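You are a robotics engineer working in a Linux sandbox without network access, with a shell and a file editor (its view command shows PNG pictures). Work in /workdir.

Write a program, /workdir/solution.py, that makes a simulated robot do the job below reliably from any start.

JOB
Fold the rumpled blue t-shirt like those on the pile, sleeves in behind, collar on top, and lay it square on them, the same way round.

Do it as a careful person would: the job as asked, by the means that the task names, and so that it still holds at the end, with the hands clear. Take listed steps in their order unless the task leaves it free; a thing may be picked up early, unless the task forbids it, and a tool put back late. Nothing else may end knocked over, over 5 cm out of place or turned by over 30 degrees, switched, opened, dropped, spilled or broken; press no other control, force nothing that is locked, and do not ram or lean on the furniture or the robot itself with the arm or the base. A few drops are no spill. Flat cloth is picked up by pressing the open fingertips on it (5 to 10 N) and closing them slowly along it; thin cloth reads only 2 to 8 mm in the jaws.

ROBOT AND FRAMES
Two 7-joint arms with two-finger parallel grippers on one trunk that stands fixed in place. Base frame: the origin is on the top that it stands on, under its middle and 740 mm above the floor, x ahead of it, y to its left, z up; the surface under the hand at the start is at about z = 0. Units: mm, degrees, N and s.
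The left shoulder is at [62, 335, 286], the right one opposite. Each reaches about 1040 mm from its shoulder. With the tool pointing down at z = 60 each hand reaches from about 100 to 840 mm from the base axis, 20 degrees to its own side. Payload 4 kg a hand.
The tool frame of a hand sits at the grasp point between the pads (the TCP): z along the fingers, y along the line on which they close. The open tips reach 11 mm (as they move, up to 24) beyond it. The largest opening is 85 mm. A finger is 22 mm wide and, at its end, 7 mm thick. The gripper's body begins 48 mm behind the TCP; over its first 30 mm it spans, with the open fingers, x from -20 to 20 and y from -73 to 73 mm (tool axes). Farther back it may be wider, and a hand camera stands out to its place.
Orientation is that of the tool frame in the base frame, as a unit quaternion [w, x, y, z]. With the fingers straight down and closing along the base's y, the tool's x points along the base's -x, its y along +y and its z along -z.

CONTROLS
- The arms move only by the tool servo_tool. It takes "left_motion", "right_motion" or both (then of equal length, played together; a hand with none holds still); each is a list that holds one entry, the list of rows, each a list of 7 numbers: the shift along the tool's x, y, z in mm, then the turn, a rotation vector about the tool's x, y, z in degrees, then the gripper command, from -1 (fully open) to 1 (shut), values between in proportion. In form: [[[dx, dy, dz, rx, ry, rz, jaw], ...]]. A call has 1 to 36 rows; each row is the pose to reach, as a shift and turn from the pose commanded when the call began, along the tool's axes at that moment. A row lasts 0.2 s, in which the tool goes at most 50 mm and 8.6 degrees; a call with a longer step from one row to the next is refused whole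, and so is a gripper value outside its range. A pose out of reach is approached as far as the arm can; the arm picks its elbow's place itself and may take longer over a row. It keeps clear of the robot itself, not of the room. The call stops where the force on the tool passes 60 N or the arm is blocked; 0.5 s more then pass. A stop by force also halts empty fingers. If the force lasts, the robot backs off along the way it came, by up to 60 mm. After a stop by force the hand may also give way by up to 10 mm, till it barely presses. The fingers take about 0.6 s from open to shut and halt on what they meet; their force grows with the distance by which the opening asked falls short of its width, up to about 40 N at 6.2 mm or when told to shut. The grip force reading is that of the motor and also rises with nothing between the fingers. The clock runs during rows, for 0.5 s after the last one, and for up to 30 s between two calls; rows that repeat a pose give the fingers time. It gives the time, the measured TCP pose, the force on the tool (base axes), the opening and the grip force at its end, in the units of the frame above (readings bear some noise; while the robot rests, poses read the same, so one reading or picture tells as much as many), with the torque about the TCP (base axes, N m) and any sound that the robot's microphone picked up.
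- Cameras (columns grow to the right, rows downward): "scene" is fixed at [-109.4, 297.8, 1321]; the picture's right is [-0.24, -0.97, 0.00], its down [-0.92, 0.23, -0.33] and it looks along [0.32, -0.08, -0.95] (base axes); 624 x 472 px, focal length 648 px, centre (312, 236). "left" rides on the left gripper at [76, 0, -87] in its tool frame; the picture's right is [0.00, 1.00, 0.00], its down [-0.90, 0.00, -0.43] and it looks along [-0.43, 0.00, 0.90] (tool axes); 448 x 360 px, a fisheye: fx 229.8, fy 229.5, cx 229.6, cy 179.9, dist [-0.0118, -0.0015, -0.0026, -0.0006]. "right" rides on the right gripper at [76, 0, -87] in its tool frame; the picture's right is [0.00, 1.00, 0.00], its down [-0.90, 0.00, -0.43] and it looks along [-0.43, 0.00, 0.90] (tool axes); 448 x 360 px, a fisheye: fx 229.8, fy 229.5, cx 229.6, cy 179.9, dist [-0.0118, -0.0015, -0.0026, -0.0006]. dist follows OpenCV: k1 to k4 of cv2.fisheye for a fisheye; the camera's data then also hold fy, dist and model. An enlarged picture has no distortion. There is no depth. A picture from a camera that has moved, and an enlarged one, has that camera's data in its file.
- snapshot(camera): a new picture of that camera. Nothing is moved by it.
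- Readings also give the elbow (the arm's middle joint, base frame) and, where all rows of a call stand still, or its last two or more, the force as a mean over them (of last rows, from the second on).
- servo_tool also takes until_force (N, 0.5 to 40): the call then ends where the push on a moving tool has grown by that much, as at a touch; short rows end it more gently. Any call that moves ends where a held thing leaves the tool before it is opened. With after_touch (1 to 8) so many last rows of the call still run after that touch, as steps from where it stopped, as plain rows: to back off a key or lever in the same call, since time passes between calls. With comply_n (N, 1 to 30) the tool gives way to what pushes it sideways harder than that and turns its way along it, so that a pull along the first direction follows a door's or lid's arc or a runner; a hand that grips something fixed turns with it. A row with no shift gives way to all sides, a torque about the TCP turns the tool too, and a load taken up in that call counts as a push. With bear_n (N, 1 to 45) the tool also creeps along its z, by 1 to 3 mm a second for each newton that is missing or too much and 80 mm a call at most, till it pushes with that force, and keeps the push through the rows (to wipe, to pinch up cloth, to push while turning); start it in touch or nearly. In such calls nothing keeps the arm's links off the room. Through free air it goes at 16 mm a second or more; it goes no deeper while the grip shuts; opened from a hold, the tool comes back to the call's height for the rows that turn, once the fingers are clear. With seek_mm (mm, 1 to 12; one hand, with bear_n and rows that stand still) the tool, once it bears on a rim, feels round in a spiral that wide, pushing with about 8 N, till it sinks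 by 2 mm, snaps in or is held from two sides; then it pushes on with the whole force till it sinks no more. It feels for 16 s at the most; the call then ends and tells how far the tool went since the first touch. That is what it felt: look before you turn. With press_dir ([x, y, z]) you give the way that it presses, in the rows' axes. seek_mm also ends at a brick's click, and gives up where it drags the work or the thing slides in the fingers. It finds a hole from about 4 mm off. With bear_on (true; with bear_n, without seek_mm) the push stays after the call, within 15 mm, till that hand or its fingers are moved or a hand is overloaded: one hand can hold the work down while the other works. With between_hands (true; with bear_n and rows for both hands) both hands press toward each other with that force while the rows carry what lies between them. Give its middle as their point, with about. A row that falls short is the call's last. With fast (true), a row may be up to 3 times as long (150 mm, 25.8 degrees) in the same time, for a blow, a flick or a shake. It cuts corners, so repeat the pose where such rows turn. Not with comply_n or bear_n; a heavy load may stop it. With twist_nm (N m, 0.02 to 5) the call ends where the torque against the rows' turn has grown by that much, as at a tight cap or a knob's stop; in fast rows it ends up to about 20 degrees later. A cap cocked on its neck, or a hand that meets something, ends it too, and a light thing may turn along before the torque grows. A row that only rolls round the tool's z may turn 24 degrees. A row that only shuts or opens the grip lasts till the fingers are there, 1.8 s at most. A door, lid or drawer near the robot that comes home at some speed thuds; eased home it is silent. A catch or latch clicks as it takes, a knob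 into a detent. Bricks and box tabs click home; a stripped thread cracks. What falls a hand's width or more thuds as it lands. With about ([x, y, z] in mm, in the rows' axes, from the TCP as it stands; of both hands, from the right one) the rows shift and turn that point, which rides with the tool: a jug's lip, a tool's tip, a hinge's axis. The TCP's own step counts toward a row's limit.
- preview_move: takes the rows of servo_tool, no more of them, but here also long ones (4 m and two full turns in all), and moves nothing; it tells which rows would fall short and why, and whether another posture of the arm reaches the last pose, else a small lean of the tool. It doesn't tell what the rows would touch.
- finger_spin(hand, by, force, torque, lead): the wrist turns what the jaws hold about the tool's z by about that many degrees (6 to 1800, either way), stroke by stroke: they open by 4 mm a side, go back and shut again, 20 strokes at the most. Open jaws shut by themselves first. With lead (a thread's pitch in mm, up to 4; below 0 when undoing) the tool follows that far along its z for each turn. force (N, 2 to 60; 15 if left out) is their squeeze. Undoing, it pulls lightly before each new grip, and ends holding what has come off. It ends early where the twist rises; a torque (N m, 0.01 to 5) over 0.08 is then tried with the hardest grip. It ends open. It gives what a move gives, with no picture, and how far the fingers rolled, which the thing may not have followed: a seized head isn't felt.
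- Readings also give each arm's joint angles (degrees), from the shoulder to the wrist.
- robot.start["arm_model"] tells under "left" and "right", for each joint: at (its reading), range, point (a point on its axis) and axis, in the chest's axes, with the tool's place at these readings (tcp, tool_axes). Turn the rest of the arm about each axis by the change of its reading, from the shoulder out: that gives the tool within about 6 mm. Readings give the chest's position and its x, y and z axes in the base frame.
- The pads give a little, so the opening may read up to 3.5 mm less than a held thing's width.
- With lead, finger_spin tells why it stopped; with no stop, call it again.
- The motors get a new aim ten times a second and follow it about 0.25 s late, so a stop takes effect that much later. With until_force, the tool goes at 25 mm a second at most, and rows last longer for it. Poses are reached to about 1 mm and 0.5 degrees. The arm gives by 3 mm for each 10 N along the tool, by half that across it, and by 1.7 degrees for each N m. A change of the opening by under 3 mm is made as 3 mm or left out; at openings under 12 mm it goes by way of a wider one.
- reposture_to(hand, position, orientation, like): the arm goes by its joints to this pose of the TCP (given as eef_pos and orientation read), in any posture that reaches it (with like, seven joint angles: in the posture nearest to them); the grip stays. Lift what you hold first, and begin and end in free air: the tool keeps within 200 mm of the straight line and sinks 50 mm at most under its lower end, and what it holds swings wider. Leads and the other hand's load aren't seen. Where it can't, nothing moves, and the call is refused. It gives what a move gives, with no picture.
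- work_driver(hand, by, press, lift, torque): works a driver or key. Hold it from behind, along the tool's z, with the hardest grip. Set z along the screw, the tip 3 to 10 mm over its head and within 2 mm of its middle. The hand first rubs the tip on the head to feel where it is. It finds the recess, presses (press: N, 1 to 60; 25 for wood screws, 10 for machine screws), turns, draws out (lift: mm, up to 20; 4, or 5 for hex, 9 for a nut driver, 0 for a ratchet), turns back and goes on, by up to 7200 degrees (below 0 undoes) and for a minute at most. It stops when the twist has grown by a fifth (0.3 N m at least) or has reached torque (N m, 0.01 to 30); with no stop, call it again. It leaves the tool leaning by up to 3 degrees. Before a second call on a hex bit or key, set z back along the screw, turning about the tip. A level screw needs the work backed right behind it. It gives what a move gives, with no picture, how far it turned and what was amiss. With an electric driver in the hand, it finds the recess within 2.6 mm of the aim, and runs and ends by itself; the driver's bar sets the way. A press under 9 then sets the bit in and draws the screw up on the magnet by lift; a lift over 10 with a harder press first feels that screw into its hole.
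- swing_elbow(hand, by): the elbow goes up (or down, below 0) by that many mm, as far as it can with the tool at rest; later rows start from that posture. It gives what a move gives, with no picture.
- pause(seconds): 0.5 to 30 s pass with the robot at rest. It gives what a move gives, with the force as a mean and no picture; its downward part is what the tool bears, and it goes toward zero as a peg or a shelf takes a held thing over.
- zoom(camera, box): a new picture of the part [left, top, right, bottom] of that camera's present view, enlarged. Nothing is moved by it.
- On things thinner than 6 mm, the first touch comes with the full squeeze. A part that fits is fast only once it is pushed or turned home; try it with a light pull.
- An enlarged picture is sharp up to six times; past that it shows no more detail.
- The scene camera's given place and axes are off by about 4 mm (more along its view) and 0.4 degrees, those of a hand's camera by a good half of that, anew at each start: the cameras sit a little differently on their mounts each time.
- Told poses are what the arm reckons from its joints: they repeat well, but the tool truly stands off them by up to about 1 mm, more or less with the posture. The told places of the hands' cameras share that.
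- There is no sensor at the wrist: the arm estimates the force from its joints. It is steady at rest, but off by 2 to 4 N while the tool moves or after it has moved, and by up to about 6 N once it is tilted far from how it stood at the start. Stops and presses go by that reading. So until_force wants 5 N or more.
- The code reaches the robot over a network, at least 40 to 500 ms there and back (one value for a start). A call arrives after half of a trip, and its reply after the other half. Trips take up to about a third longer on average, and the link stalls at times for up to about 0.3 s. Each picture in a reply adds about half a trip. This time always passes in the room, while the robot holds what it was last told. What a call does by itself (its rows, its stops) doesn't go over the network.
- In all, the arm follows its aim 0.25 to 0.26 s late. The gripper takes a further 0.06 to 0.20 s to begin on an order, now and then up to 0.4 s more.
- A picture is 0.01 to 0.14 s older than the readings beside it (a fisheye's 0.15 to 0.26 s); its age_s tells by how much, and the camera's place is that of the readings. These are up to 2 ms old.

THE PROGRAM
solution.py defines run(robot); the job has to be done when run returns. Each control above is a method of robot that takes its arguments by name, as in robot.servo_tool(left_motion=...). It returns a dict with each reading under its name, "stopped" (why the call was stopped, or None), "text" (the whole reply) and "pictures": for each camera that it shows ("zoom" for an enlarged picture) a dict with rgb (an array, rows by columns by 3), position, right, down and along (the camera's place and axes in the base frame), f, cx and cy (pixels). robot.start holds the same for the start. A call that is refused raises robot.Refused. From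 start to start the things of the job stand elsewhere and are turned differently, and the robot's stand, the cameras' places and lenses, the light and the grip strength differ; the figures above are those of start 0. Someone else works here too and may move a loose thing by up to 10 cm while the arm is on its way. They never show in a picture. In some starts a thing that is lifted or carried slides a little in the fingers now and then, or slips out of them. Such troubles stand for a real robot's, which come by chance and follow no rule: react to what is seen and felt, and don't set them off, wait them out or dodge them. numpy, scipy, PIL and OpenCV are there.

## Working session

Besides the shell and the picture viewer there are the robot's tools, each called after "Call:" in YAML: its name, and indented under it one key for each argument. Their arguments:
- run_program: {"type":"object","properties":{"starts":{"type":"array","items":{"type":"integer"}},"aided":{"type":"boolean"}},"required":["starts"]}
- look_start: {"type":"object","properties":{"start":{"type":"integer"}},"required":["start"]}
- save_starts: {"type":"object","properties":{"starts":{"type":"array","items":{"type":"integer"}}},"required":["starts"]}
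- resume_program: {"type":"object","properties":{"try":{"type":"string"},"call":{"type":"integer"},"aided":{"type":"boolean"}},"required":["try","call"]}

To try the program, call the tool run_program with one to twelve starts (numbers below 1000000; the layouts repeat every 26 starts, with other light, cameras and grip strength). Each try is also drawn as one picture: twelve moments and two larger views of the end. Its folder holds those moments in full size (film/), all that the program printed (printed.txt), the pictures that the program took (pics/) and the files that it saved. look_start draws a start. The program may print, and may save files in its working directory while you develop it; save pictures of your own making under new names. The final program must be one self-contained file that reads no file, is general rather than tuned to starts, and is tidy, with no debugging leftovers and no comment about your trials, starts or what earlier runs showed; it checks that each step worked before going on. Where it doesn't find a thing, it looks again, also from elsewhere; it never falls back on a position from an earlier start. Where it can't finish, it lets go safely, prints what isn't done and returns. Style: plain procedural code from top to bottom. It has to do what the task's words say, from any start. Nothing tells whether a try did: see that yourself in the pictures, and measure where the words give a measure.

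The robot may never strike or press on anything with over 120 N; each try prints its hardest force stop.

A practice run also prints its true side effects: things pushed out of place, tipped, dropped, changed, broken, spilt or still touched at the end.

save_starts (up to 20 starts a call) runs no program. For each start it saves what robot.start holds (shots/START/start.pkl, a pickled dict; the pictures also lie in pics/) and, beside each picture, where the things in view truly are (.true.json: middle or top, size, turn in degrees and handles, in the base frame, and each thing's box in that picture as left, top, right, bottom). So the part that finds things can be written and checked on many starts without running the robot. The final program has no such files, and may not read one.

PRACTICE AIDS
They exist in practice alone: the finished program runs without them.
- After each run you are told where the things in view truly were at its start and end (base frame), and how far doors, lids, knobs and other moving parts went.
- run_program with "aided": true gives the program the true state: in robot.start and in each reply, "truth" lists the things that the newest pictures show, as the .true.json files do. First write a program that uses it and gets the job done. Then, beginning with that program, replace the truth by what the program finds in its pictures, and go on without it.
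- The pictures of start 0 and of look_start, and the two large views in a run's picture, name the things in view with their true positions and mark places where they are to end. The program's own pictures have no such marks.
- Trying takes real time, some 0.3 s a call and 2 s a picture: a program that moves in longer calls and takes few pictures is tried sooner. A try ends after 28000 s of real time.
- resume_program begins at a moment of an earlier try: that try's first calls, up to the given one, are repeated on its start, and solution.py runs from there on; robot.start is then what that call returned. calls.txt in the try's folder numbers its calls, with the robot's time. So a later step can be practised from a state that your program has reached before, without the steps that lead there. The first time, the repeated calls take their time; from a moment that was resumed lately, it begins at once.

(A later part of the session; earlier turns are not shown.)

View /workdir/view/a.png

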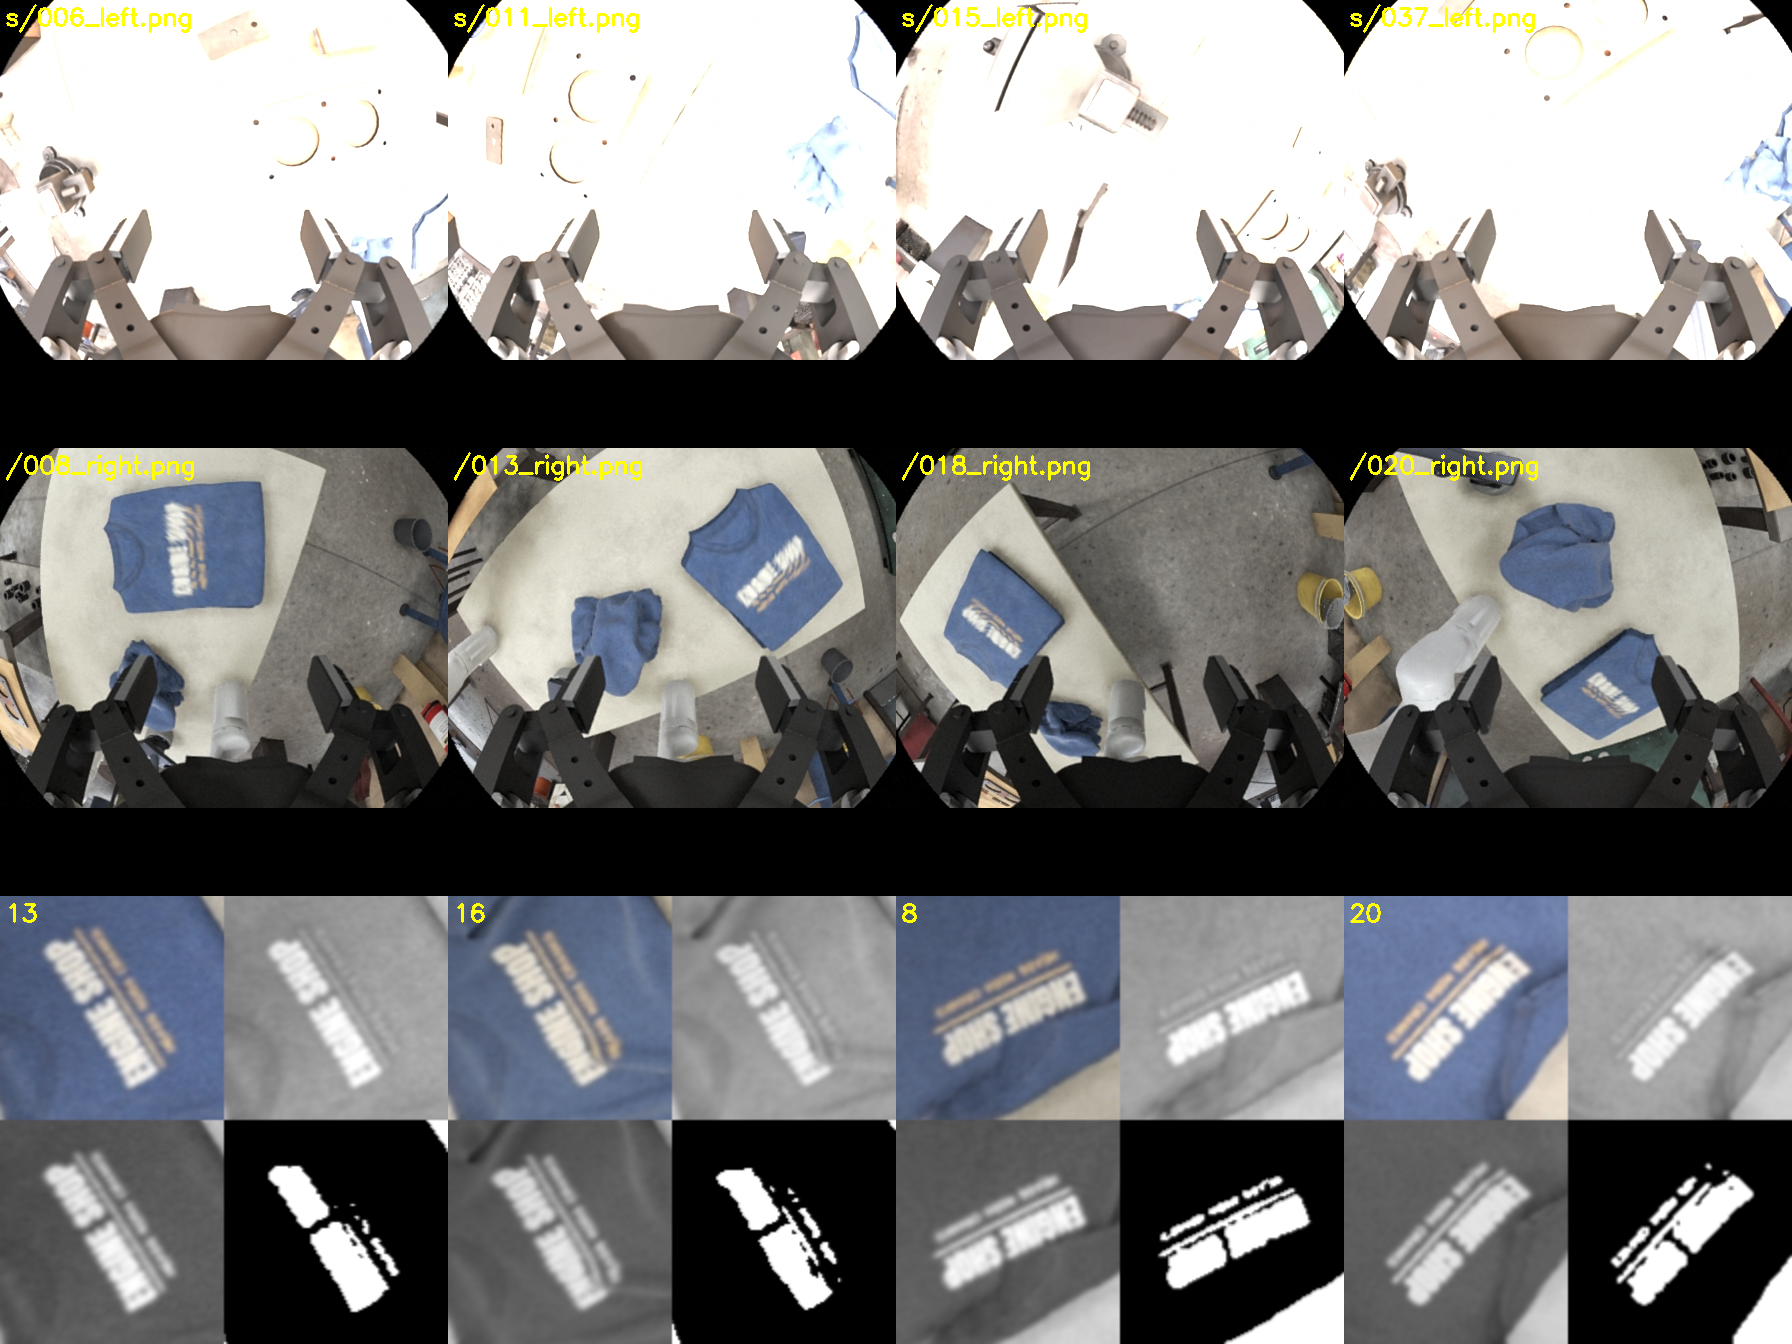

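```bash
cd /workdir && ls && wc -l src/* && cat mk.sh && cat src/1_head.py src/2_move.py
```

```text
__pycache__
exp
mk.sh
pics
runs
shots
solution.py
src
src_009
start0
tools
view
   92 src/1_head.py
  208 src/2_move.py
  241 src/3_see.py
  122 src/4_plan.py
  508 src/5_job.py
    6 src/6_dev.py
 1177 total
#!/bin/sh
cd /workdir; cat src/[1-6]_*.py > solution.py; python3 -m py_compile solution.py
"""Fold a rumpled t-shirt like those on the pile and lay it square on them.

The shirt is shaken out by taking its lowest point from hand to hand, and laid
down so that its shoulders show. Hung from the shoulders, it is laid down
doubled to the length of the pile. Hung from one side fold, it is laid on the
pile so that both sides and sleeves end behind. A look after each step decides
the next one.

Places on the table are complex numbers x + iy, in mm. A frame is a pair
(origin, unit direction). A shirt's frame has its origin between the two neck
points, and its direction points out of the collar.
"""
import cv2
import numpy as np
from scipy import ndimage, stats
from scipy.spatial.transform import Rotation
import time, traceback  #dev

HANDS = ("left", "right")
OTHER = {"left": "right", "right": "left"}
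OUTWARD = {"left": 1, "right": -1}

# Robot: links, fingertips past the TCP, the camera post between the arms.
SHOULDER_Z, UPPER_ARM, FOREARM, HAND, TIPS = 286, 421, 314, 334, 24
POST = -25 + 0j
LOOK_Z = 400
OPEN, NARROW, SHUT = 85, 50, 0

# Garment: its pattern, and its size when folded.
SHIRT_LENGTH, SHIRT_HALF, SLEEVE_HALF = 660, 245, 349
NECK_HALF, NECK_DIP, SEAM_HALF, SEAM_DOWN, SLEEVE_DOWN = 73, 25, 204, 62, 189
PRINT_DOWN, PRINT_WIDTH, PRINT_HEIGHT = 176, 196, 38
FOLD_LENGTH, FOLD_HALF, PILE_Z = 364, 142, 39

# Laying: how far the hands travel, and how far from the middle they take the cloth.
SPREAD_RUN, FLAT_RUN, WIDE_GRIP = 480, 480, 222

# Where folds are aimed, from the neck and from the middle; they roll a little as they are laid.
WAIST_LINE, LOW_LINE, NEAR_LINE, FAR_LINE = 349, 400, 149, 175

# The plan view into which pictures are drawn.
CELL, CORNER, CELLS = 2.5, -650 - 950j, 640
PLAN = CORNER + CELL * (np.arange(CELLS)[:, None] + 1j * np.arange(CELLS))

rig = {}
world = {}
V = {}  #dev


def log(*a):  #dev
    with open("log.txt", "a") as f: print(*a, file=f)  #dev


def ri(a):  #dev
    a = np.asarray(a)  #dev
    if np.iscomplexobj(a): a = np.stack([a.real, a.imag], -1)  #dev
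    return str(np.round(a).astype(int).tolist()).replace(" ", "")  #dev


def fr(f):  #dev
    return f"{ri(f[0])}@{bearing(f[1]):.1f}"  #dev


def turn(degrees):
    return np.exp(1j * np.radians(degrees))


def bearing(vector):
    return np.degrees(np.angle(vector))


def near(angle, middle, period=360):
    """The equivalent of an angle that lies nearest to middle."""
    return middle + (angle - middle + period / 2) % period - period / 2


def over(value, limit=0):
    return np.maximum(value - limit, 0)


def place(frame, points):
    return frame[0] + frame[1] * points


def local(frame, points):
    return (points - frame[0]) / frame[1]


def mesh(along, across):
    return (np.asarray(along)[:, None] + 1j * np.asarray(across)).ravel()


# ------------------------------------------------------------------ moving
# A hand's state is [x, y, z of the shut fingertips, yaw, gap, lean x, lean y].

def aim(point=None, z=np.nan, yaw=np.nan, gap=np.nan, lean=None):
    """A goal for a hand; what is left out stays as it is."""
    point, lean = (complex(np.nan, np.nan) if v is None else v for v in (point, lean))
    return np.array([point.real, point.imag, z, yaw, gap, lean.real, lean.imag])


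def leg(goals, step=45, rows=1, paired=False):
    """One stretch of a move: mm a row, least rows, and whether cloth joins the hands."""
    return goals, step, rows, paired


def both(**goal):
    return {hand: aim(**goal) for hand in HANDS}


def spot(hand):
    return complex(*rig["state"][hand][:2])


def heading(hand, point):
    """Bearing from the arm's base, with the seam of the angle toward the post."""
    return near(bearing(point - rig["base"][hand]), 80 * OUTWARD[hand])


def least_tilt(radius, z):
    """The smallest outward tilt of the tool with which the arm gets there in comfort."""
    tilt = np.radians(np.arange(-35, 95, 0.5))
    out = radius[:, None] - HAND * np.sin(tilt)
    up = z[:, None] + HAND * np.cos(tilt) - SHOULDER_Z
    span = np.hypot(out, up)
    elbow = np.arccos(np.clip((span ** 2 - UPPER_ARM ** 2 - FOREARM ** 2) / (2 * UPPER_ARM * FOREARM), -1, 1))
    shoulder = np.arctan2(out, up) - np.arctan2(FOREARM * np.sin(elbow), UPPER_ARM + FOREARM * np.cos(elbow))
    wrist = np.degrees(np.pi - tilt - shoulder - elbow)
    cost = over(span, 715) + over(270, span) + 5 * over(wrist, 104) + 1e-3 * abs(tilt)
    return np.degrees(tilt[np.argmin(cost, axis=1)])


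def poses(hand, states):
    """TCP positions and orientations for rows of states."""
    out = states[:, 0] + 1j * states[:, 1] - rig["base"][hand]
    lean = least_tilt(abs(out), states[:, 2]) * out / abs(out) + states[:, 5] + 1j * states[:, 6]
    level = np.zeros(len(states))
    rotation = (Rotation.from_rotvec(np.c_[lean.imag, -lean.real, level], degrees=True)
                * Rotation.from_rotvec(np.c_[level, level, states[:, 3]], degrees=True)
                * Rotation.from_rotvec([np.pi, 0, 0]))
    return states[:, :3] - rotation.apply([0, 0, TIPS]), rotation


def measured(hand):
    w, x, y, z = rig["reading"][hand + "_orientation"]
    return np.array(rig["reading"][hand + "_eef_pos"], float), Rotation.from_quat([x, y, z, w])


def resync(hand):
    """Take the hand's state from its reading."""
    position, rotation = rig["sent"][hand] = measured(hand)
    state = rig["state"][hand]
    state[:3] = position + rotation.apply([0, 0, TIPS])
    x, y, z = rotation.apply([0, 0, 1])
    lean = np.degrees(np.arccos(np.clip(-z, -1, 1))) * turn(bearing(complex(x, y)))
    upright = Rotation.from_rotvec([-lean.imag, lean.real, 0], degrees=True) * rotation
    state[3] = near(bearing(complex(*upright.apply([1, 0, 0])[:2])), state[3])
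    out = spot(hand) - rig["base"][hand]
    lean -= least_tilt(np.array([abs(out)]), state[2:3])[0] * out / abs(out)
    state[5:] = lean.real, lean.imag


def keep(reply):
    rig["reading"] = {**rig["reading"], **reply}
    r = rig["reading"]; rig["n"] = rig.get("n", 0) + 1  #dev
    log(" ", rig["n"], "t", r["t"], "real %.0f" % (time.time() - rig["t0"]), r.get("stopped") or "", *[f"{h[0]}{ri(r[h + '_eef_pos'])} f{ri(r[h + '_contact_force'])} o{r[h + '_opening']} J{ri(r[h + '_joint angles'])}" for h in HANDS])  #dev
    return reply


def between(start, end, shares, paired):
    """States on the way: round each arm's base, or round the middle of a pair."""
    states = {hand: start[hand] + shares[:, None] * (end[hand] - start[hand]) for hand in start}
    for hand in start:
        a, b = complex(*start[hand][:2]), complex(*end[hand][:2])
        if paired:
            centre_a, centre_b = (complex(*(s["left"] + s["right"])[:2]) / 2 for s in (start, end))
            middle = bearing(OUTWARD[hand] * 1j)
        else:
            centre_a = centre_b = rig["base"][hand]
            middle = 80 * OUTWARD[hand]
        a, b = a - centre_a, b - centre_b
        swing = near(bearing(b), middle) - near(bearing(a), middle)
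        point = centre_a + shares * (centre_b - centre_a) + a * (1 + shares * (abs(b / a) - 1)) * turn(shares * swing)
        states[hand][:, 0], states[hand][:, 1] = point.real, point.imag
    return states


def send(paths, options):
    """Play up to 36 states a hand. Tells why the call stopped, if it did."""
    motions, ends = {}, {}
    for hand, states in paths.items():
        positions, rotations = poses(hand, states)
        position, rotation = rig["sent"][hand]
        rows = np.c_[rotation.inv().apply(positions - position),
                     (rotation.inv() * rotations).as_rotvec(degrees=True),
                     np.clip(1 - 2 * states[:, 4] / OPEN, -1, 1)]
        motions[hand + "_motion"] = [rows.tolist()]
        ends[hand] = positions[-1], rotations[-1]
    try:
        stopped = keep(rig["robot"].servo_tool(**motions, **options))["stopped"]
    except rig["robot"].Refused as refusal:
        log("REFUSED", refusal)  #dev
        keep(rig["robot"].pause(seconds=0.5))
        stopped = str(refusal)
    for hand, (position, rotation) in ends.items():
        rig["state"][hand], rig["sent"][hand] = paths[hand][-1].copy(), (position, rotation)
        true_position, true_rotation = measured(hand)
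        miss = np.linalg.norm(true_position - position)
        if stopped or "bear_n" in options or miss > 4 or (true_rotation.inv() * rotation).magnitude() > 0.025:
            if "bear_n" not in options: log("   OFF", hand, ri(true_position - position), round(np.degrees((true_rotation.inv() * rotation).magnitude()), 1), [l[:200] for l in rig["reading"]["text"].split("\n") if "row" in l])  #dev
            resync(hand)
        if miss > 60 and not stopped and "bear_n" not in options:
            stopped = "the %s arm fell short" % hand
    return stopped


def move(*legs, **options):
    """Play legs one after another. A stop raises RuntimeError, unless a touch was asked for."""
    now = {hand: rig["state"][hand] for hand in HANDS if any(hand in one[0] for one in legs)}
    fast = max(one[1] for one in legs) > 48
    paths = {hand: [] for hand in now}
    shares = np.linspace(0, 1, 61)
    for goals, step, rows, paired in legs:
        end = {hand: np.where(np.isnan(goals.get(hand, aim())), now[hand], goals.get(hand, aim())) for hand in now}
        need = np.full(60, (rows - 1e-6) / 60)
        for hand, states in between(now, end, shares, paired).items():
            positions, rotations = poses(hand, states)
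            shift = np.maximum(np.linalg.norm(np.diff(states[:, :3], axis=0), axis=1) / step,
                               np.linalg.norm(np.diff(positions, axis=0), axis=1) / (130 if fast else 47))
            twist = np.degrees((rotations[:-1].inv() * rotations[1:]).magnitude()) / (14 if fast else 7)
            need = np.maximum(need, np.maximum(shift, twist))
        total = np.r_[0, np.cumsum(need)]
        count = int(np.ceil(total[-1]))
        at_rows = np.interp(np.arange(1, count + 1) / count * total[-1], total, shares)
        for hand, states in between(now, end, at_rows, paired).items():
            paths[hand].extend(states)
        now = end
    if fast:
        options["fast"] = True
    for first in range(0, max(map(len, paths.values())), 36):
        stopped = send({hand: np.array(path[first:first + 36]) for hand, path in paths.items()}, options)
        if stopped and "until_force" in options:
            return
        if stopped:
            raise RuntimeError(stopped)


def rest(hand):
    """The goal at which an empty hand is out of the way."""
    out = near(30 * OUTWARD[hand], 0)
    return aim(rig["base"][hand] + 340 * turn(out), LOOK_Z, out, OPEN, 0j)


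def straighten(hand):
    """Bring the arm by its joints to rest, in a posture that leaves the wrist room to turn."""
    state = rest(hand)
    positions, rotations = poses(hand, state[None])
    x, y, z, w = rotations[0].as_quat().tolist()
    keep(rig["robot"].reposture_to(hand=hand, position=positions[0].tolist(), orientation=[w, x, y, z],
                                   like=[-OUTWARD[hand] * float(state[3]), 5, 0, 85, 0, 90, 0]))
    rig["state"][hand] = state
    resync(hand)


def holds(hand):
    return rig["state"][hand][4] == SHUT and rig["reading"][hand + "_opening"] > 0.5


def check_hold(*hands):
    for hand in hands:
        if not holds(hand):
            raise RuntimeError("the %s hand has lost the shirt" % hand)


def pinch(points, closings, floor=0, spin=None, gap=NARROW, shifts=None):
    """Press open fingertips on the cloth at points, and shut them along closings.

    spin is the turn relative to its arm that each hand has ahead of it.
    """
    above = {}
    for hand, point in points.items():
        ahead = spin[hand] if spin else 0
        above[hand] = aim(point, 240, near(bearing(closings[hand]) + 90, heading(hand, point) - ahead / 2, 180), gap, 0j)
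    move(leg(above, 100), leg({hand: aim(z=floor + 55) for hand in points}, 70),
         leg({hand: aim(z=floor + 16) for hand in points}, 30), leg({hand: aim(z=floor + 3) for hand in points}, 10))
    shifts = shifts or {}
    try:
        move(leg({hand: aim() for hand in points}, rows=2),
             leg({hand: aim(spot(hand) + 0.6 * shifts.get(hand, 0), gap=20) for hand in points}, rows=3),
             leg({hand: aim(spot(hand) + shifts.get(hand, 0), gap=SHUT) for hand in points}), bear_n=7)
    except RuntimeError:
        move(leg({hand: aim(gap=SHUT) for hand in points}))
    check_hold(*points)


def letting_go(hands, gap=40):
    """Legs that open the hands and lift them off the cloth."""
    return leg({hand: aim(gap=gap) for hand in hands}, rows=2), leg({hand: aim(z=190) for hand in hands}, 45)
```

```bash
cd /workdir && cat src/3_see.py
```

```text
# ------------------------------------------------------------------ seeing

def pixels(picture, points, z):
    """Where points at height z show in a hand camera's picture, and whether they do."""
    offset = np.stack([points.real, points.imag, np.full(points.shape, z)], -1) - picture["position"]
    flat = offset @ picture["right"] + 1j * (offset @ picture["down"])
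    angle = np.arctan2(abs(flat), offset @ picture["along"])
    flat *= angle * np.polyval([*picture["dist"][::-1], 1], angle ** 2) / (abs(flat) + 1e-9)
    column, row = picture["cx"] + picture["f"] * flat.real, picture["cy"] + picture["fy"] * flat.imag
    height, width = picture["rgb"].shape[:2]
    fingers = (flat.imag > 0.34) | (abs(abs(flat.real) - 0.39) < 0.6 * flat.imag - 0.01) & (flat.imag > 0.1)
    seen = (angle < 1.03) & (column > 1) & (column < width - 2) & (row > 1) & ~fingers
    return column.astype(np.float32), row.astype(np.float32), seen


def sample(image, points):
    index = (points - CORNER) / CELL
    return image[np.clip(np.rint(index.real), 0, CELLS - 1).astype(int), np.clip(np.rint(index.imag), 0, CELLS - 1).astype(int)]


def opened(mask, cells):
    disc = cv2.getStructuringElement(cv2.MORPH_ELLIPSE, (cells, cells))
    return cv2.morphologyEx(mask.astype(np.uint8), cv2.MORPH_OPEN, disc) > 0


def depth_in(mask):
    """Distance from a mask's outline, in mm, positive inside."""
    inside, outside = (cv2.distanceTransform(m.astype(np.uint8), cv2.DIST_L2, 5) for m in (mask, ~mask))
    return CELL * np.where(mask, inside - 0.5, 0.5 - outside)


def glaring(picture):
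    return (picture["rgb"].min(2) > 245).mean() > 0.15


def plan_view(picture, z=5):
    """A picture seen from above at height z, in colours relative to the table's."""
    column, row, seen = pixels(picture, PLAN, z)
    rgb = cv2.remap(cv2.GaussianBlur(picture["rgb"], (0, 0), 0.6), column, row, cv2.INTER_LINEAR)
    on_table = world["on_table"] if "on_table" in world else abs(PLAN - 200) < 450
    colours = rgb[seen & on_table]
    if len(colours) < 500:
        colours = rgb[seen]
    split = cv2.threshold(colours[:, 0].copy(), 0, 255, cv2.THRESH_OTSU)[0]
    colour = rgb.astype(np.float32) / np.median(colours[colours[:, 0] > split], axis=0).astype(np.float32)
    red, green, blue = colour.transpose(2, 0, 1)
    cloth = opened(seen & ((blue - red > 0.04) & (red > 0.6) if glaring(picture) else blue - 1.25 * red > 0.08), 3)
    labels, count = ndimage.label(seen & ~cloth)
    size, by_cloth, by_edge = (np.bincount(labels[where], minlength=count + 1)
                               for where in (seen, ndimage.binary_dilation(cloth), ndimage.binary_dilation(~seen)))
    filled = cloth | (labels > 0) & ((size * CELL ** 2 < 22000) & (by_cloth > 1.8 * by_edge))[labels]
    return {"seen": seen, "cloth": filled, "print": filled & (red > 0.65), "red": red, "blue": blue, "z": z, "eye": picture["position"],
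            "table": seen & (green > 0.7) & (abs(blue - red) < 0.11 * green) & (abs(green - red) < 0.07 * green)}


def photo(hand):
    """A picture from a hand's camera, taken again if it is badly exposed."""
    for _ in range(2):
        picture = rig["robot"].snapshot(camera=hand)["pictures"][hand]
        rig["n"] += 1; log(" ", rig["n"], "snap", hand)  #dev
        if hand == "scene": return  #dev
        rig["dazzled"][hand] = glaring(picture)
        if not glaring(picture) and np.percentile(picture["rgb"], 90) > 70:
            break
    return picture


def inside(box, points):
    """Depth of points in a rectangle, given as (centre frame, half length, half width)."""
    points = local(box[0], points)
    return np.minimum(box[1] - abs(points.real), box[2] - abs(points.imag))


def pile_box():
    return (place(world["pile"], -FOLD_LENGTH / 2), world["pile"][1]), FOLD_LENGTH / 2, FOLD_HALF


def patches(mask):
    """The middles of the two largest patches in a mask."""
    labels, count = ndimage.label(ndimage.binary_dilation(mask, iterations=12))
    return [PLAN[mask & (labels == 1 + i)].mean() for i in np.argsort(-np.bincount(labels[mask], minlength=count + 1)[1:])[:2]]


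def find_table(views):
    """The rectangle round the robot's foot that holds the most table and the least else."""
    votes = sum(np.where(view["table"], 1.0, -1.0) * (view["seen"] & ~view["cloth"]) for view in views)
    votes = np.clip(votes, -1, 1) - 0.02
    steps = np.arange(-1100, 1101, 10.0)
    middle, best = len(steps) // 2, (-np.inf,)
    for way in turn(np.arange(0, 90, 1.5)):
        grid = sample(np.pad(votes[1:-1, 1:-1], 1, constant_values=-0.02), way * (steps[:, None] + 1j * steps))
        spans = [slice(middle - 15, middle + 15)] * 2
        for axis in (0, 1) * 3:
            sums = np.cumsum(grid[:, spans[1]].sum(1) if axis == 0 else grid[spans[0]].sum(0))
            spans[axis] = slice(np.argmin(sums[:middle - 10]) + 1, middle + 10 + np.argmax(sums[middle + 10:]) + 1)
        best = max(best, (grid[spans[0], spans[1]].sum(), bearing(way), *[(steps[s][0], steps[s][-1]) for s in spans]))
    way, (x0, x1), (y0, y1) = turn(best[1]), best[2], best[3]
    return (way * complex(x0 + x1, y0 + y1) / 2, way), (x1 - x0) / 2 + 5, (y1 - y0) / 2 + 5


def top_edge(across):
    """The shirt's outline along the neck, shoulders and sleeves."""
    slope = np.interp(abs(across), [NECK_HALF, SEAM_HALF, SLEEVE_HALF], [0, SEAM_DOWN, SLEEVE_DOWN])
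    return 1j * across - slope - NECK_DIP * over(1 - (across / NECK_HALF) ** 2)


def find_pile(view, centre):
    """The frame of a folded shirt whose print lies near centre, or None."""
    printed = PLAN[opened(view["print"], 2) & (abs(PLAN - centre) < 190)]
    if len(printed) < 300:
        return None
    side, back = np.linspace(-125, 125, 21), np.linspace(-70, -320, 9)
    outline = np.r_[top_edge(side) - 6, back + 139j, 4 - FOLD_LENGTH + 1j * side[::-2], back[::-1] - 139j] + FOLD_LENGTH / 2
    band, depth = mesh([-42, -48, -54], side[3:-3]), depth_in(view["cloth"])
    centre, way = printed.mean(), 1
    for size, angles in ((6, np.arange(0, 360, 4.0)), (2.5, np.arange(-4, 4.1)), (1, np.arange(-1.2, 1.3, 0.3))):
        steps = size * np.arange(-4, 5)
        frames = (centre + mesh(steps, steps))[:, None, None], (way * turn(angles))[:, None]
        at = place(frames, outline)
        miss = np.where(sample(view["seen"], at), np.minimum(abs(sample(depth, at)), 12), 6).mean(-1)
        way_round = (sample(view["red"], place(frames, band)) - sample(view["red"], place(frames, -band))).mean(-1)
        i, j = np.unravel_index(np.argmin(miss - 15 * np.minimum(way_round, 0.15)), miss.shape)
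        centre, way = frames[0][i, 0, 0], frames[1][j, 0]
    log("pile", fr((centre, way)), "miss %.1f %.2f" % (miss[i, j], way_round[i, j]))  #dev
    return (centre + FOLD_LENGTH / 2 * way, way) if miss[i, j] < 6 and way_round[i, j] > 0.08 else None


def find_shirt(view):
    """Adds to a view the loose shirt's mask, and where the view can tell about it."""
    eye = complex(*view["eye"][:2])
    at_top = eye + (PLAN - eye) * (view["eye"][2] - PILE_Z) / (view["eye"][2] - view["z"])
    hidden = np.maximum(inside(pile_box(), PLAN), inside(pile_box(), at_top)) > -13
    view["pile_moved"] = (view["table"] & ~view["cloth"] & (inside(pile_box(), at_top) > 15)).sum() * CELL ** 2 > 3000
    view["known"] = view["seen"] & ~hidden & (inside(world["table"], PLAN) > -15)
    labels, count = ndimage.label(opened(view["cloth"] & view["known"], 5))
    sizes = np.bincount(labels.ravel(), minlength=2)[1:]
    if sizes.max() * CELL ** 2 < 2500:
        view["shirt"] = np.zeros_like(hidden)
    else:
        view["shirt"] = ndimage.binary_dilation(labels == 1 + np.argmax(sizes), iterations=4) & view["cloth"] & view["known"]
    return view


def outline_of(mask):
    """The outline of a mask, counter-clockwise, with a point every CELL."""
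    cells = max(cv2.findContours(mask.astype(np.uint8), cv2.RETR_EXTERNAL, cv2.CHAIN_APPROX_NONE)[0], key=len)[::-1, 0]
    points = CORNER + CELL * (ndimage.gaussian_filter1d(cells.astype(float), 1.2, axis=0, mode="wrap") @ [1j, 1])
    if (points.conj() * np.roll(points, -1)).imag.sum() < 0:
        points = points[::-1]
    run = np.cumsum(abs(points - np.roll(points, 1)))
    return np.interp(np.arange(0, run[-1], CELL), run, points, period=run[-1])


def find_yoke(view):
    """The shirt's frame and the edges of its shoulders from the neck outward, if they lie open.

    The neck is a hollow between two corners of the outline, with a straight edge beyond each.
    """
    if not view["shirt"].any():
        return None, None
    outline = outline_of(view["shirt"])
    first, count = (a.ravel()[:, None] for a in np.meshgrid(np.arange(len(outline)), np.arange(36, 69)))
    neck = outline[np.rint(first + count * np.linspace(0, 1, 15)).astype(int) % len(outline)]
    edges = outline[np.array([first - np.arange(110), first + count + np.arange(110)]) % len(outline)]
    chord = neck[:, -1:] - neck[:, :1]
    frame = (neck[:, :1] + neck[:, -1:]) / 2, chord / (abs(chord) + 1e-6) / 1j + 1e-9
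    neck, bow = local(frame, neck), 1 - np.linspace(-1, 1, 15) ** 2
    dip = -neck.real @ bow / (bow @ bow)
    miss = 0.6 * abs(neck.real + dip[:, None] * bow).mean(1) + 0.2 * abs(dip - 18) + 0.035 * abs(abs(chord[:, 0]) - 2 * NECK_HALF)
    corner = bearing((np.roll(outline, -6) - outline) / (outline - np.roll(outline, 6) + 1e-6))
    smooth = []
    for side, edge, end in zip((-1, 1), local(frame, edges), (first, first + count)):
        run = edge[:, 26] - edge[:, 0] + 1e-6
        miss += 0.4 * abs(((edge[:, :27] - edge[:, :1]) / run[:, None]).imag).mean(1) * abs(run) + 0.04 * abs(side * bearing(run) - 115)
        miss += 0.1 * over(38, corner[end[:, 0] % len(outline)])
        smooth.append((abs(corner[(end + side * np.arange(10, 110)) % len(outline)]) < 18).mean(1))
    miss += 8 * (1 - np.maximum(*smooth))
    clear = depth_in(view["known"]) > 4
    miss += 6 * (~sample(clear, np.c_[place(frame, neck), edges[0, :, :30], edges[1, :, :30]])).mean(1)
    printed = PLAN[opened(view["print"] & view["shirt"], 2)]
    if len(printed) > 150:
        miss += np.minimum(0.03 * abs(local(frame, printed.mean())[:, 0] + PRINT_DOWN), 4) - 1.5
    i = np.argmin(miss)
    frame = frame[0][i, 0], frame[1][i, 0]
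    chest = place(frame, mesh(np.arange(-150, -50, 20), np.arange(-100, 101, 20)))
    filled = (sample(view["shirt"], chest) | ~sample(view["known"], chest)).mean()
    far = abs(first[:, 0] - first[i, 0]) > 30  #dev
    log("yoke", fr(frame), "miss %.1f next %.1f filled %.2f dip %.0f chord %.0f" % (miss[i], miss[far].min(), filled, dip[i], abs(chord[i, 0])), ri(local(frame, edges[:, i, 30])), len(printed) and ri(local(frame, printed.mean())))  #dev
    V["last"] = frame, edges[:, i, :44]  #dev
    return (frame, edges[:, i]) if miss[i] < 8.3 and dip[i] > 5 and filled > 0.85 else (None, None)


def find_print(view, mask):
    """The frame of the shirt within mask, if the whole print on its chest lies flat in view."""
    white = opened(view["print"] & mask & (view["blue"] > 0.82) & (view["red"] > 0.75), 5)
    V["white"] = white  #dev
    labels, count = ndimage.label(ndimage.binary_dilation(white, iterations=5))
    points = PLAN[white & (labels == 1 + np.argmax(np.bincount(labels[white], minlength=2)[1:]))]
    if len(points) < 300:
        return None
    frame = points.mean(), 1j * turn(bearing(((points - points.mean()) ** 2).sum()) / 2)
    band = mesh(np.arange(-55, -25, 3), np.arange(-85, 86, 5))
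    way_round = (sample(view["red"], place(frame, band)) - sample(view["red"], place(frame, -band))).mean()
    frame = frame[0], frame[1] * np.copysign(1, way_round)
    columns = np.arange(-88, 89, 2.0)
    upper = sample(white, place(frame, np.arange(0, 35, 0.5) + 1j * columns[:, None])).sum(1) / 2
    whole = upper > 0.7 * np.median(upper)
    frame = frame[0], frame[1] * turn(-np.degrees(np.polyfit(columns[whole], upper[whole], 1)[0]) if whole.sum() > 9 else 0)
    points = local(frame, points)
    along, across = np.percentile(points.real, [2, 98]), np.percentile(points.imag, [0.5, 99.5])
    log("print", fr(frame), len(points), ri(along), ri(across), "%.2f" % way_round)  #dev
    if abs(np.ptp(across) - PRINT_WIDTH) > 18 or abs(np.ptp(along) - PRINT_HEIGHT) > 9 or abs(way_round) < 0.03:
        return None
    return place(frame, PRINT_DOWN + 1j * across.mean()), frame[1]


def face_up(view, frame):
    return sample(view["print"], place(frame, mesh(np.arange(-280, -120, 4), np.arange(-130, 131, 4)))).sum() > 25


def cross_fold(view, frame):
    """How far below the neck the cloth ends, and by how many degrees that edge is askew; None where it doesn't show."""
    down, across = np.arange(200, 520), np.arange(-190, 191, 10.0)
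    columns = place(frame, 1j * across[:, None] - down)
    ends = np.argmin(np.c_[sample(view["shirt"], columns)[:, :-1], np.zeros(len(across), bool)], axis=1)
    shown = sample(view["known"], place(frame, 1j * across - down[ends] - 3)) & (ends > 0) | (down[ends] > FOLD_LENGTH + 40)
    log("ends", ri(np.where(shown, down[ends], 0)[::2]))  #dev
    if shown.sum() < 6:
        return None
    slope = stats.theilslopes(down[ends][shown], across[shown])[0] if np.ptp(across[shown]) > 150 else 0
    return np.median((down[ends] - slope * across)[shown]), np.degrees(slope)


def side_edges(view, frame, down):
    """How far the cloth reaches from the middle to either side, that far below the neck."""
    across = np.arange(SHIRT_HALF + 1.0)
    lines = place(frame, np.arange(-30, 31, 10) - down + 1j * np.multiply.outer([1, -1], across)[..., None])
    cloth = (sample(view["shirt"], lines) | ~sample(view["known"], lines)).all(-1)
    return np.cumprod(cloth, axis=1).sum(1)
```

```bash
cd /workdir && cat src/4_plan.py
```

```text
# ------------------------------------------------------------------ choosing places
# Costs are in mm by which something is too near, too far or off the table.

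def room(points):
    """Distance from the pile, the post's foot and the arms' bases."""
    posts = [abs(points - post) - 50 for post in (0, -80, *rig["base"].values())]
    return np.minimum.reduce([-inside(pile_box(), points), *posts])


def crowding(points, margin):
    return over(margin, room(points)) + over(margin, inside(world["table"], points))


def off_line(point, start, end):
    share = np.clip(((point - start) / (end - start + 1e-6)).real, 0, 1)
    return abs(start + share * (end - start) - point)


def strain(hand, points, nearest=275, farthest=710):
    """Cost of reaching points; the default range is that of an upright tool on the table."""
    base = rig["base"][hand]
    radius = abs(points - base)
    round_back = OUTWARD[hand] * heading(hand, points) - 110
    return (over(nearest, radius) + over(radius, farthest) + 5 * over(-round_back if rig.get("behind") else round_back)
            + over(120, off_line(POST, base, points)) + over(190, off_line(rig["base"][OTHER[hand]], base, points)))


def clash(points):
    """Cost of two hands that stand in the way of each other's arms."""
    left, right, bases = points["left"], points["right"], rig["base"]
    gap = np.minimum(off_line(left, bases["right"], right), off_line(right, bases["left"], left))

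    def side(point, start, end):
        return np.sign(((point - start) / (end - start + 1e-6)).imag)

    crossed = ((side(left, bases["right"], right) != side(bases["left"], bases["right"], right))
               & (side(right, bases["left"], left) != side(bases["right"], bases["left"], left)))
    gap = np.where(crossed, -gap, gap)
    return over(190, gap) + 3 * over(135, gap)


def pair_cost(points, nearest=275, farthest=710):
    return sum(strain(hand, points[hand], nearest, farthest) for hand in HANDS) + clash(points)


def either_way(one, other, nearest, farthest):
    """Cost of taking two points, each with the hand that suits it."""
    return np.minimum(*(pair_cost(dict(zip(hands, (one, other))), nearest, farthest) for hands in (HANDS, HANDS[::-1])))


def covered(frame, start, end, half, margin, points):
    """Cost of points that are under a strip of cloth along a frame, or within margin of it."""
    strip = (place(frame, (start + end) / 2), frame[1]), (end - start) / 2, half
    return sum(over(inside(strip, point), -margin) for point in points)


def swept_cost(*strip):
    return 2 * covered(*strip, (0, *rig["base"].values()))


def pile_cost(*strip):
    return covered(*strip, place(world["pile"], np.r_[mesh([-33, -FOLD_LENGTH], [-FOLD_HALF, FOLD_HALF]), -FOLD_LENGTH / 2, 0]))


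def any_closing(hand, point, wish):
    """The wished line of closing, or one on which both fingertips touch where the tool has to tilt."""
    out = point - rig["base"][hand]
    return wish / abs(wish) if abs(least_tilt(np.array([abs(out)]), np.zeros(1))[0]) < 3.5 else 1j * out / abs(out)


def apart(half, along=0):
    """Grips in a frame, to both sides of its axis."""
    return {hand: along + 1j * OUTWARD[hand] * half for hand in HANDS}


def placed(frame, points, offset=0):
    return {hand: place(frame, point + offset) for hand, point in points.items()}


def best_frame(cost):
    """The frame on the table with the least cost, and that cost."""
    origins = PLAN[::16, ::16][inside(world["table"], PLAN[::16, ::16]) > -40]
    ways = turn(np.arange(0, 360, 10.0))
    for size in (10, 4, 0):
        frames = np.repeat(origins, len(ways)), np.tile(ways, len(origins))
        costs = cost(frames)
        origin, way = (part[np.argmin(costs)] for part in frames)
        steps = size * np.arange(-4, 5)
        origins, ways = origin + mesh(steps, steps), way * turn(steps / 4)
    return (origin, way), costs.min()


def look(points, z=5, hands=HANDS):
    """Take a picture of points with the empty hand that sees them best."""
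    options = []
    for hand in hands:
        headings = OUTWARD[hand] * np.arange(-80, 171, 10.0)
        radius, out, swivel = (a.ravel() for a in np.meshgrid(np.arange(260, 601, 40.0), headings, np.arange(-90, 91, 30.0)))
        stand = rig["base"][hand] + radius * turn(out)
        eye = stand + 76 * turn(out + swivel)
        seen = (points - eye[:, None]) / turn(out + swivel)[:, None]
        height = LOOK_Z + 110 - z
        cost = (over(seen.real, 0.3 * height) + 0.3 * over(-0.6 * height, seen.real) + 0.7 * over(-0.8 * height, seen.real)
                + over(abs(seen.imag), height)).max(1) + 400 * rig["dazzled"][hand]
        cost += 0.2 * abs(eye - points.mean()) + 0.05 * abs(stand - spot(hand)) + 0.1 * abs(swivel)
        cost += 5 * (over(120, off_line(POST, rig["base"][hand], stand)) + over(150, abs(eye - POST))) + over(abs(out), 100)
        if holds(OTHER[hand]):
            for busy in rig["busy"]:
                cost += 5 * (clash({hand: stand, OTHER[hand]: busy}) + over(250, np.minimum(abs(stand - busy), abs(eye - busy) + 30)))
        i = np.argmin(cost)
        options.append((cost[i], hand, aim(stand[i], LOOK_Z, out[i] + swivel[i], OPEN, 0j)))
    _, hand, goal = min(options, key=lambda option: option[0])
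    return hand, goal


def view_of(points, z=5, first=()):
    """A plan view of points, with the other hand out of the way; first are legs to play before."""
    hand, goal = look(points, z)
    move(*first, leg({hand: goal, OTHER[hand]: rest(OTHER[hand])}, 100), leg({}, rows=1))
    return plan_view(photo(hand), z)
```

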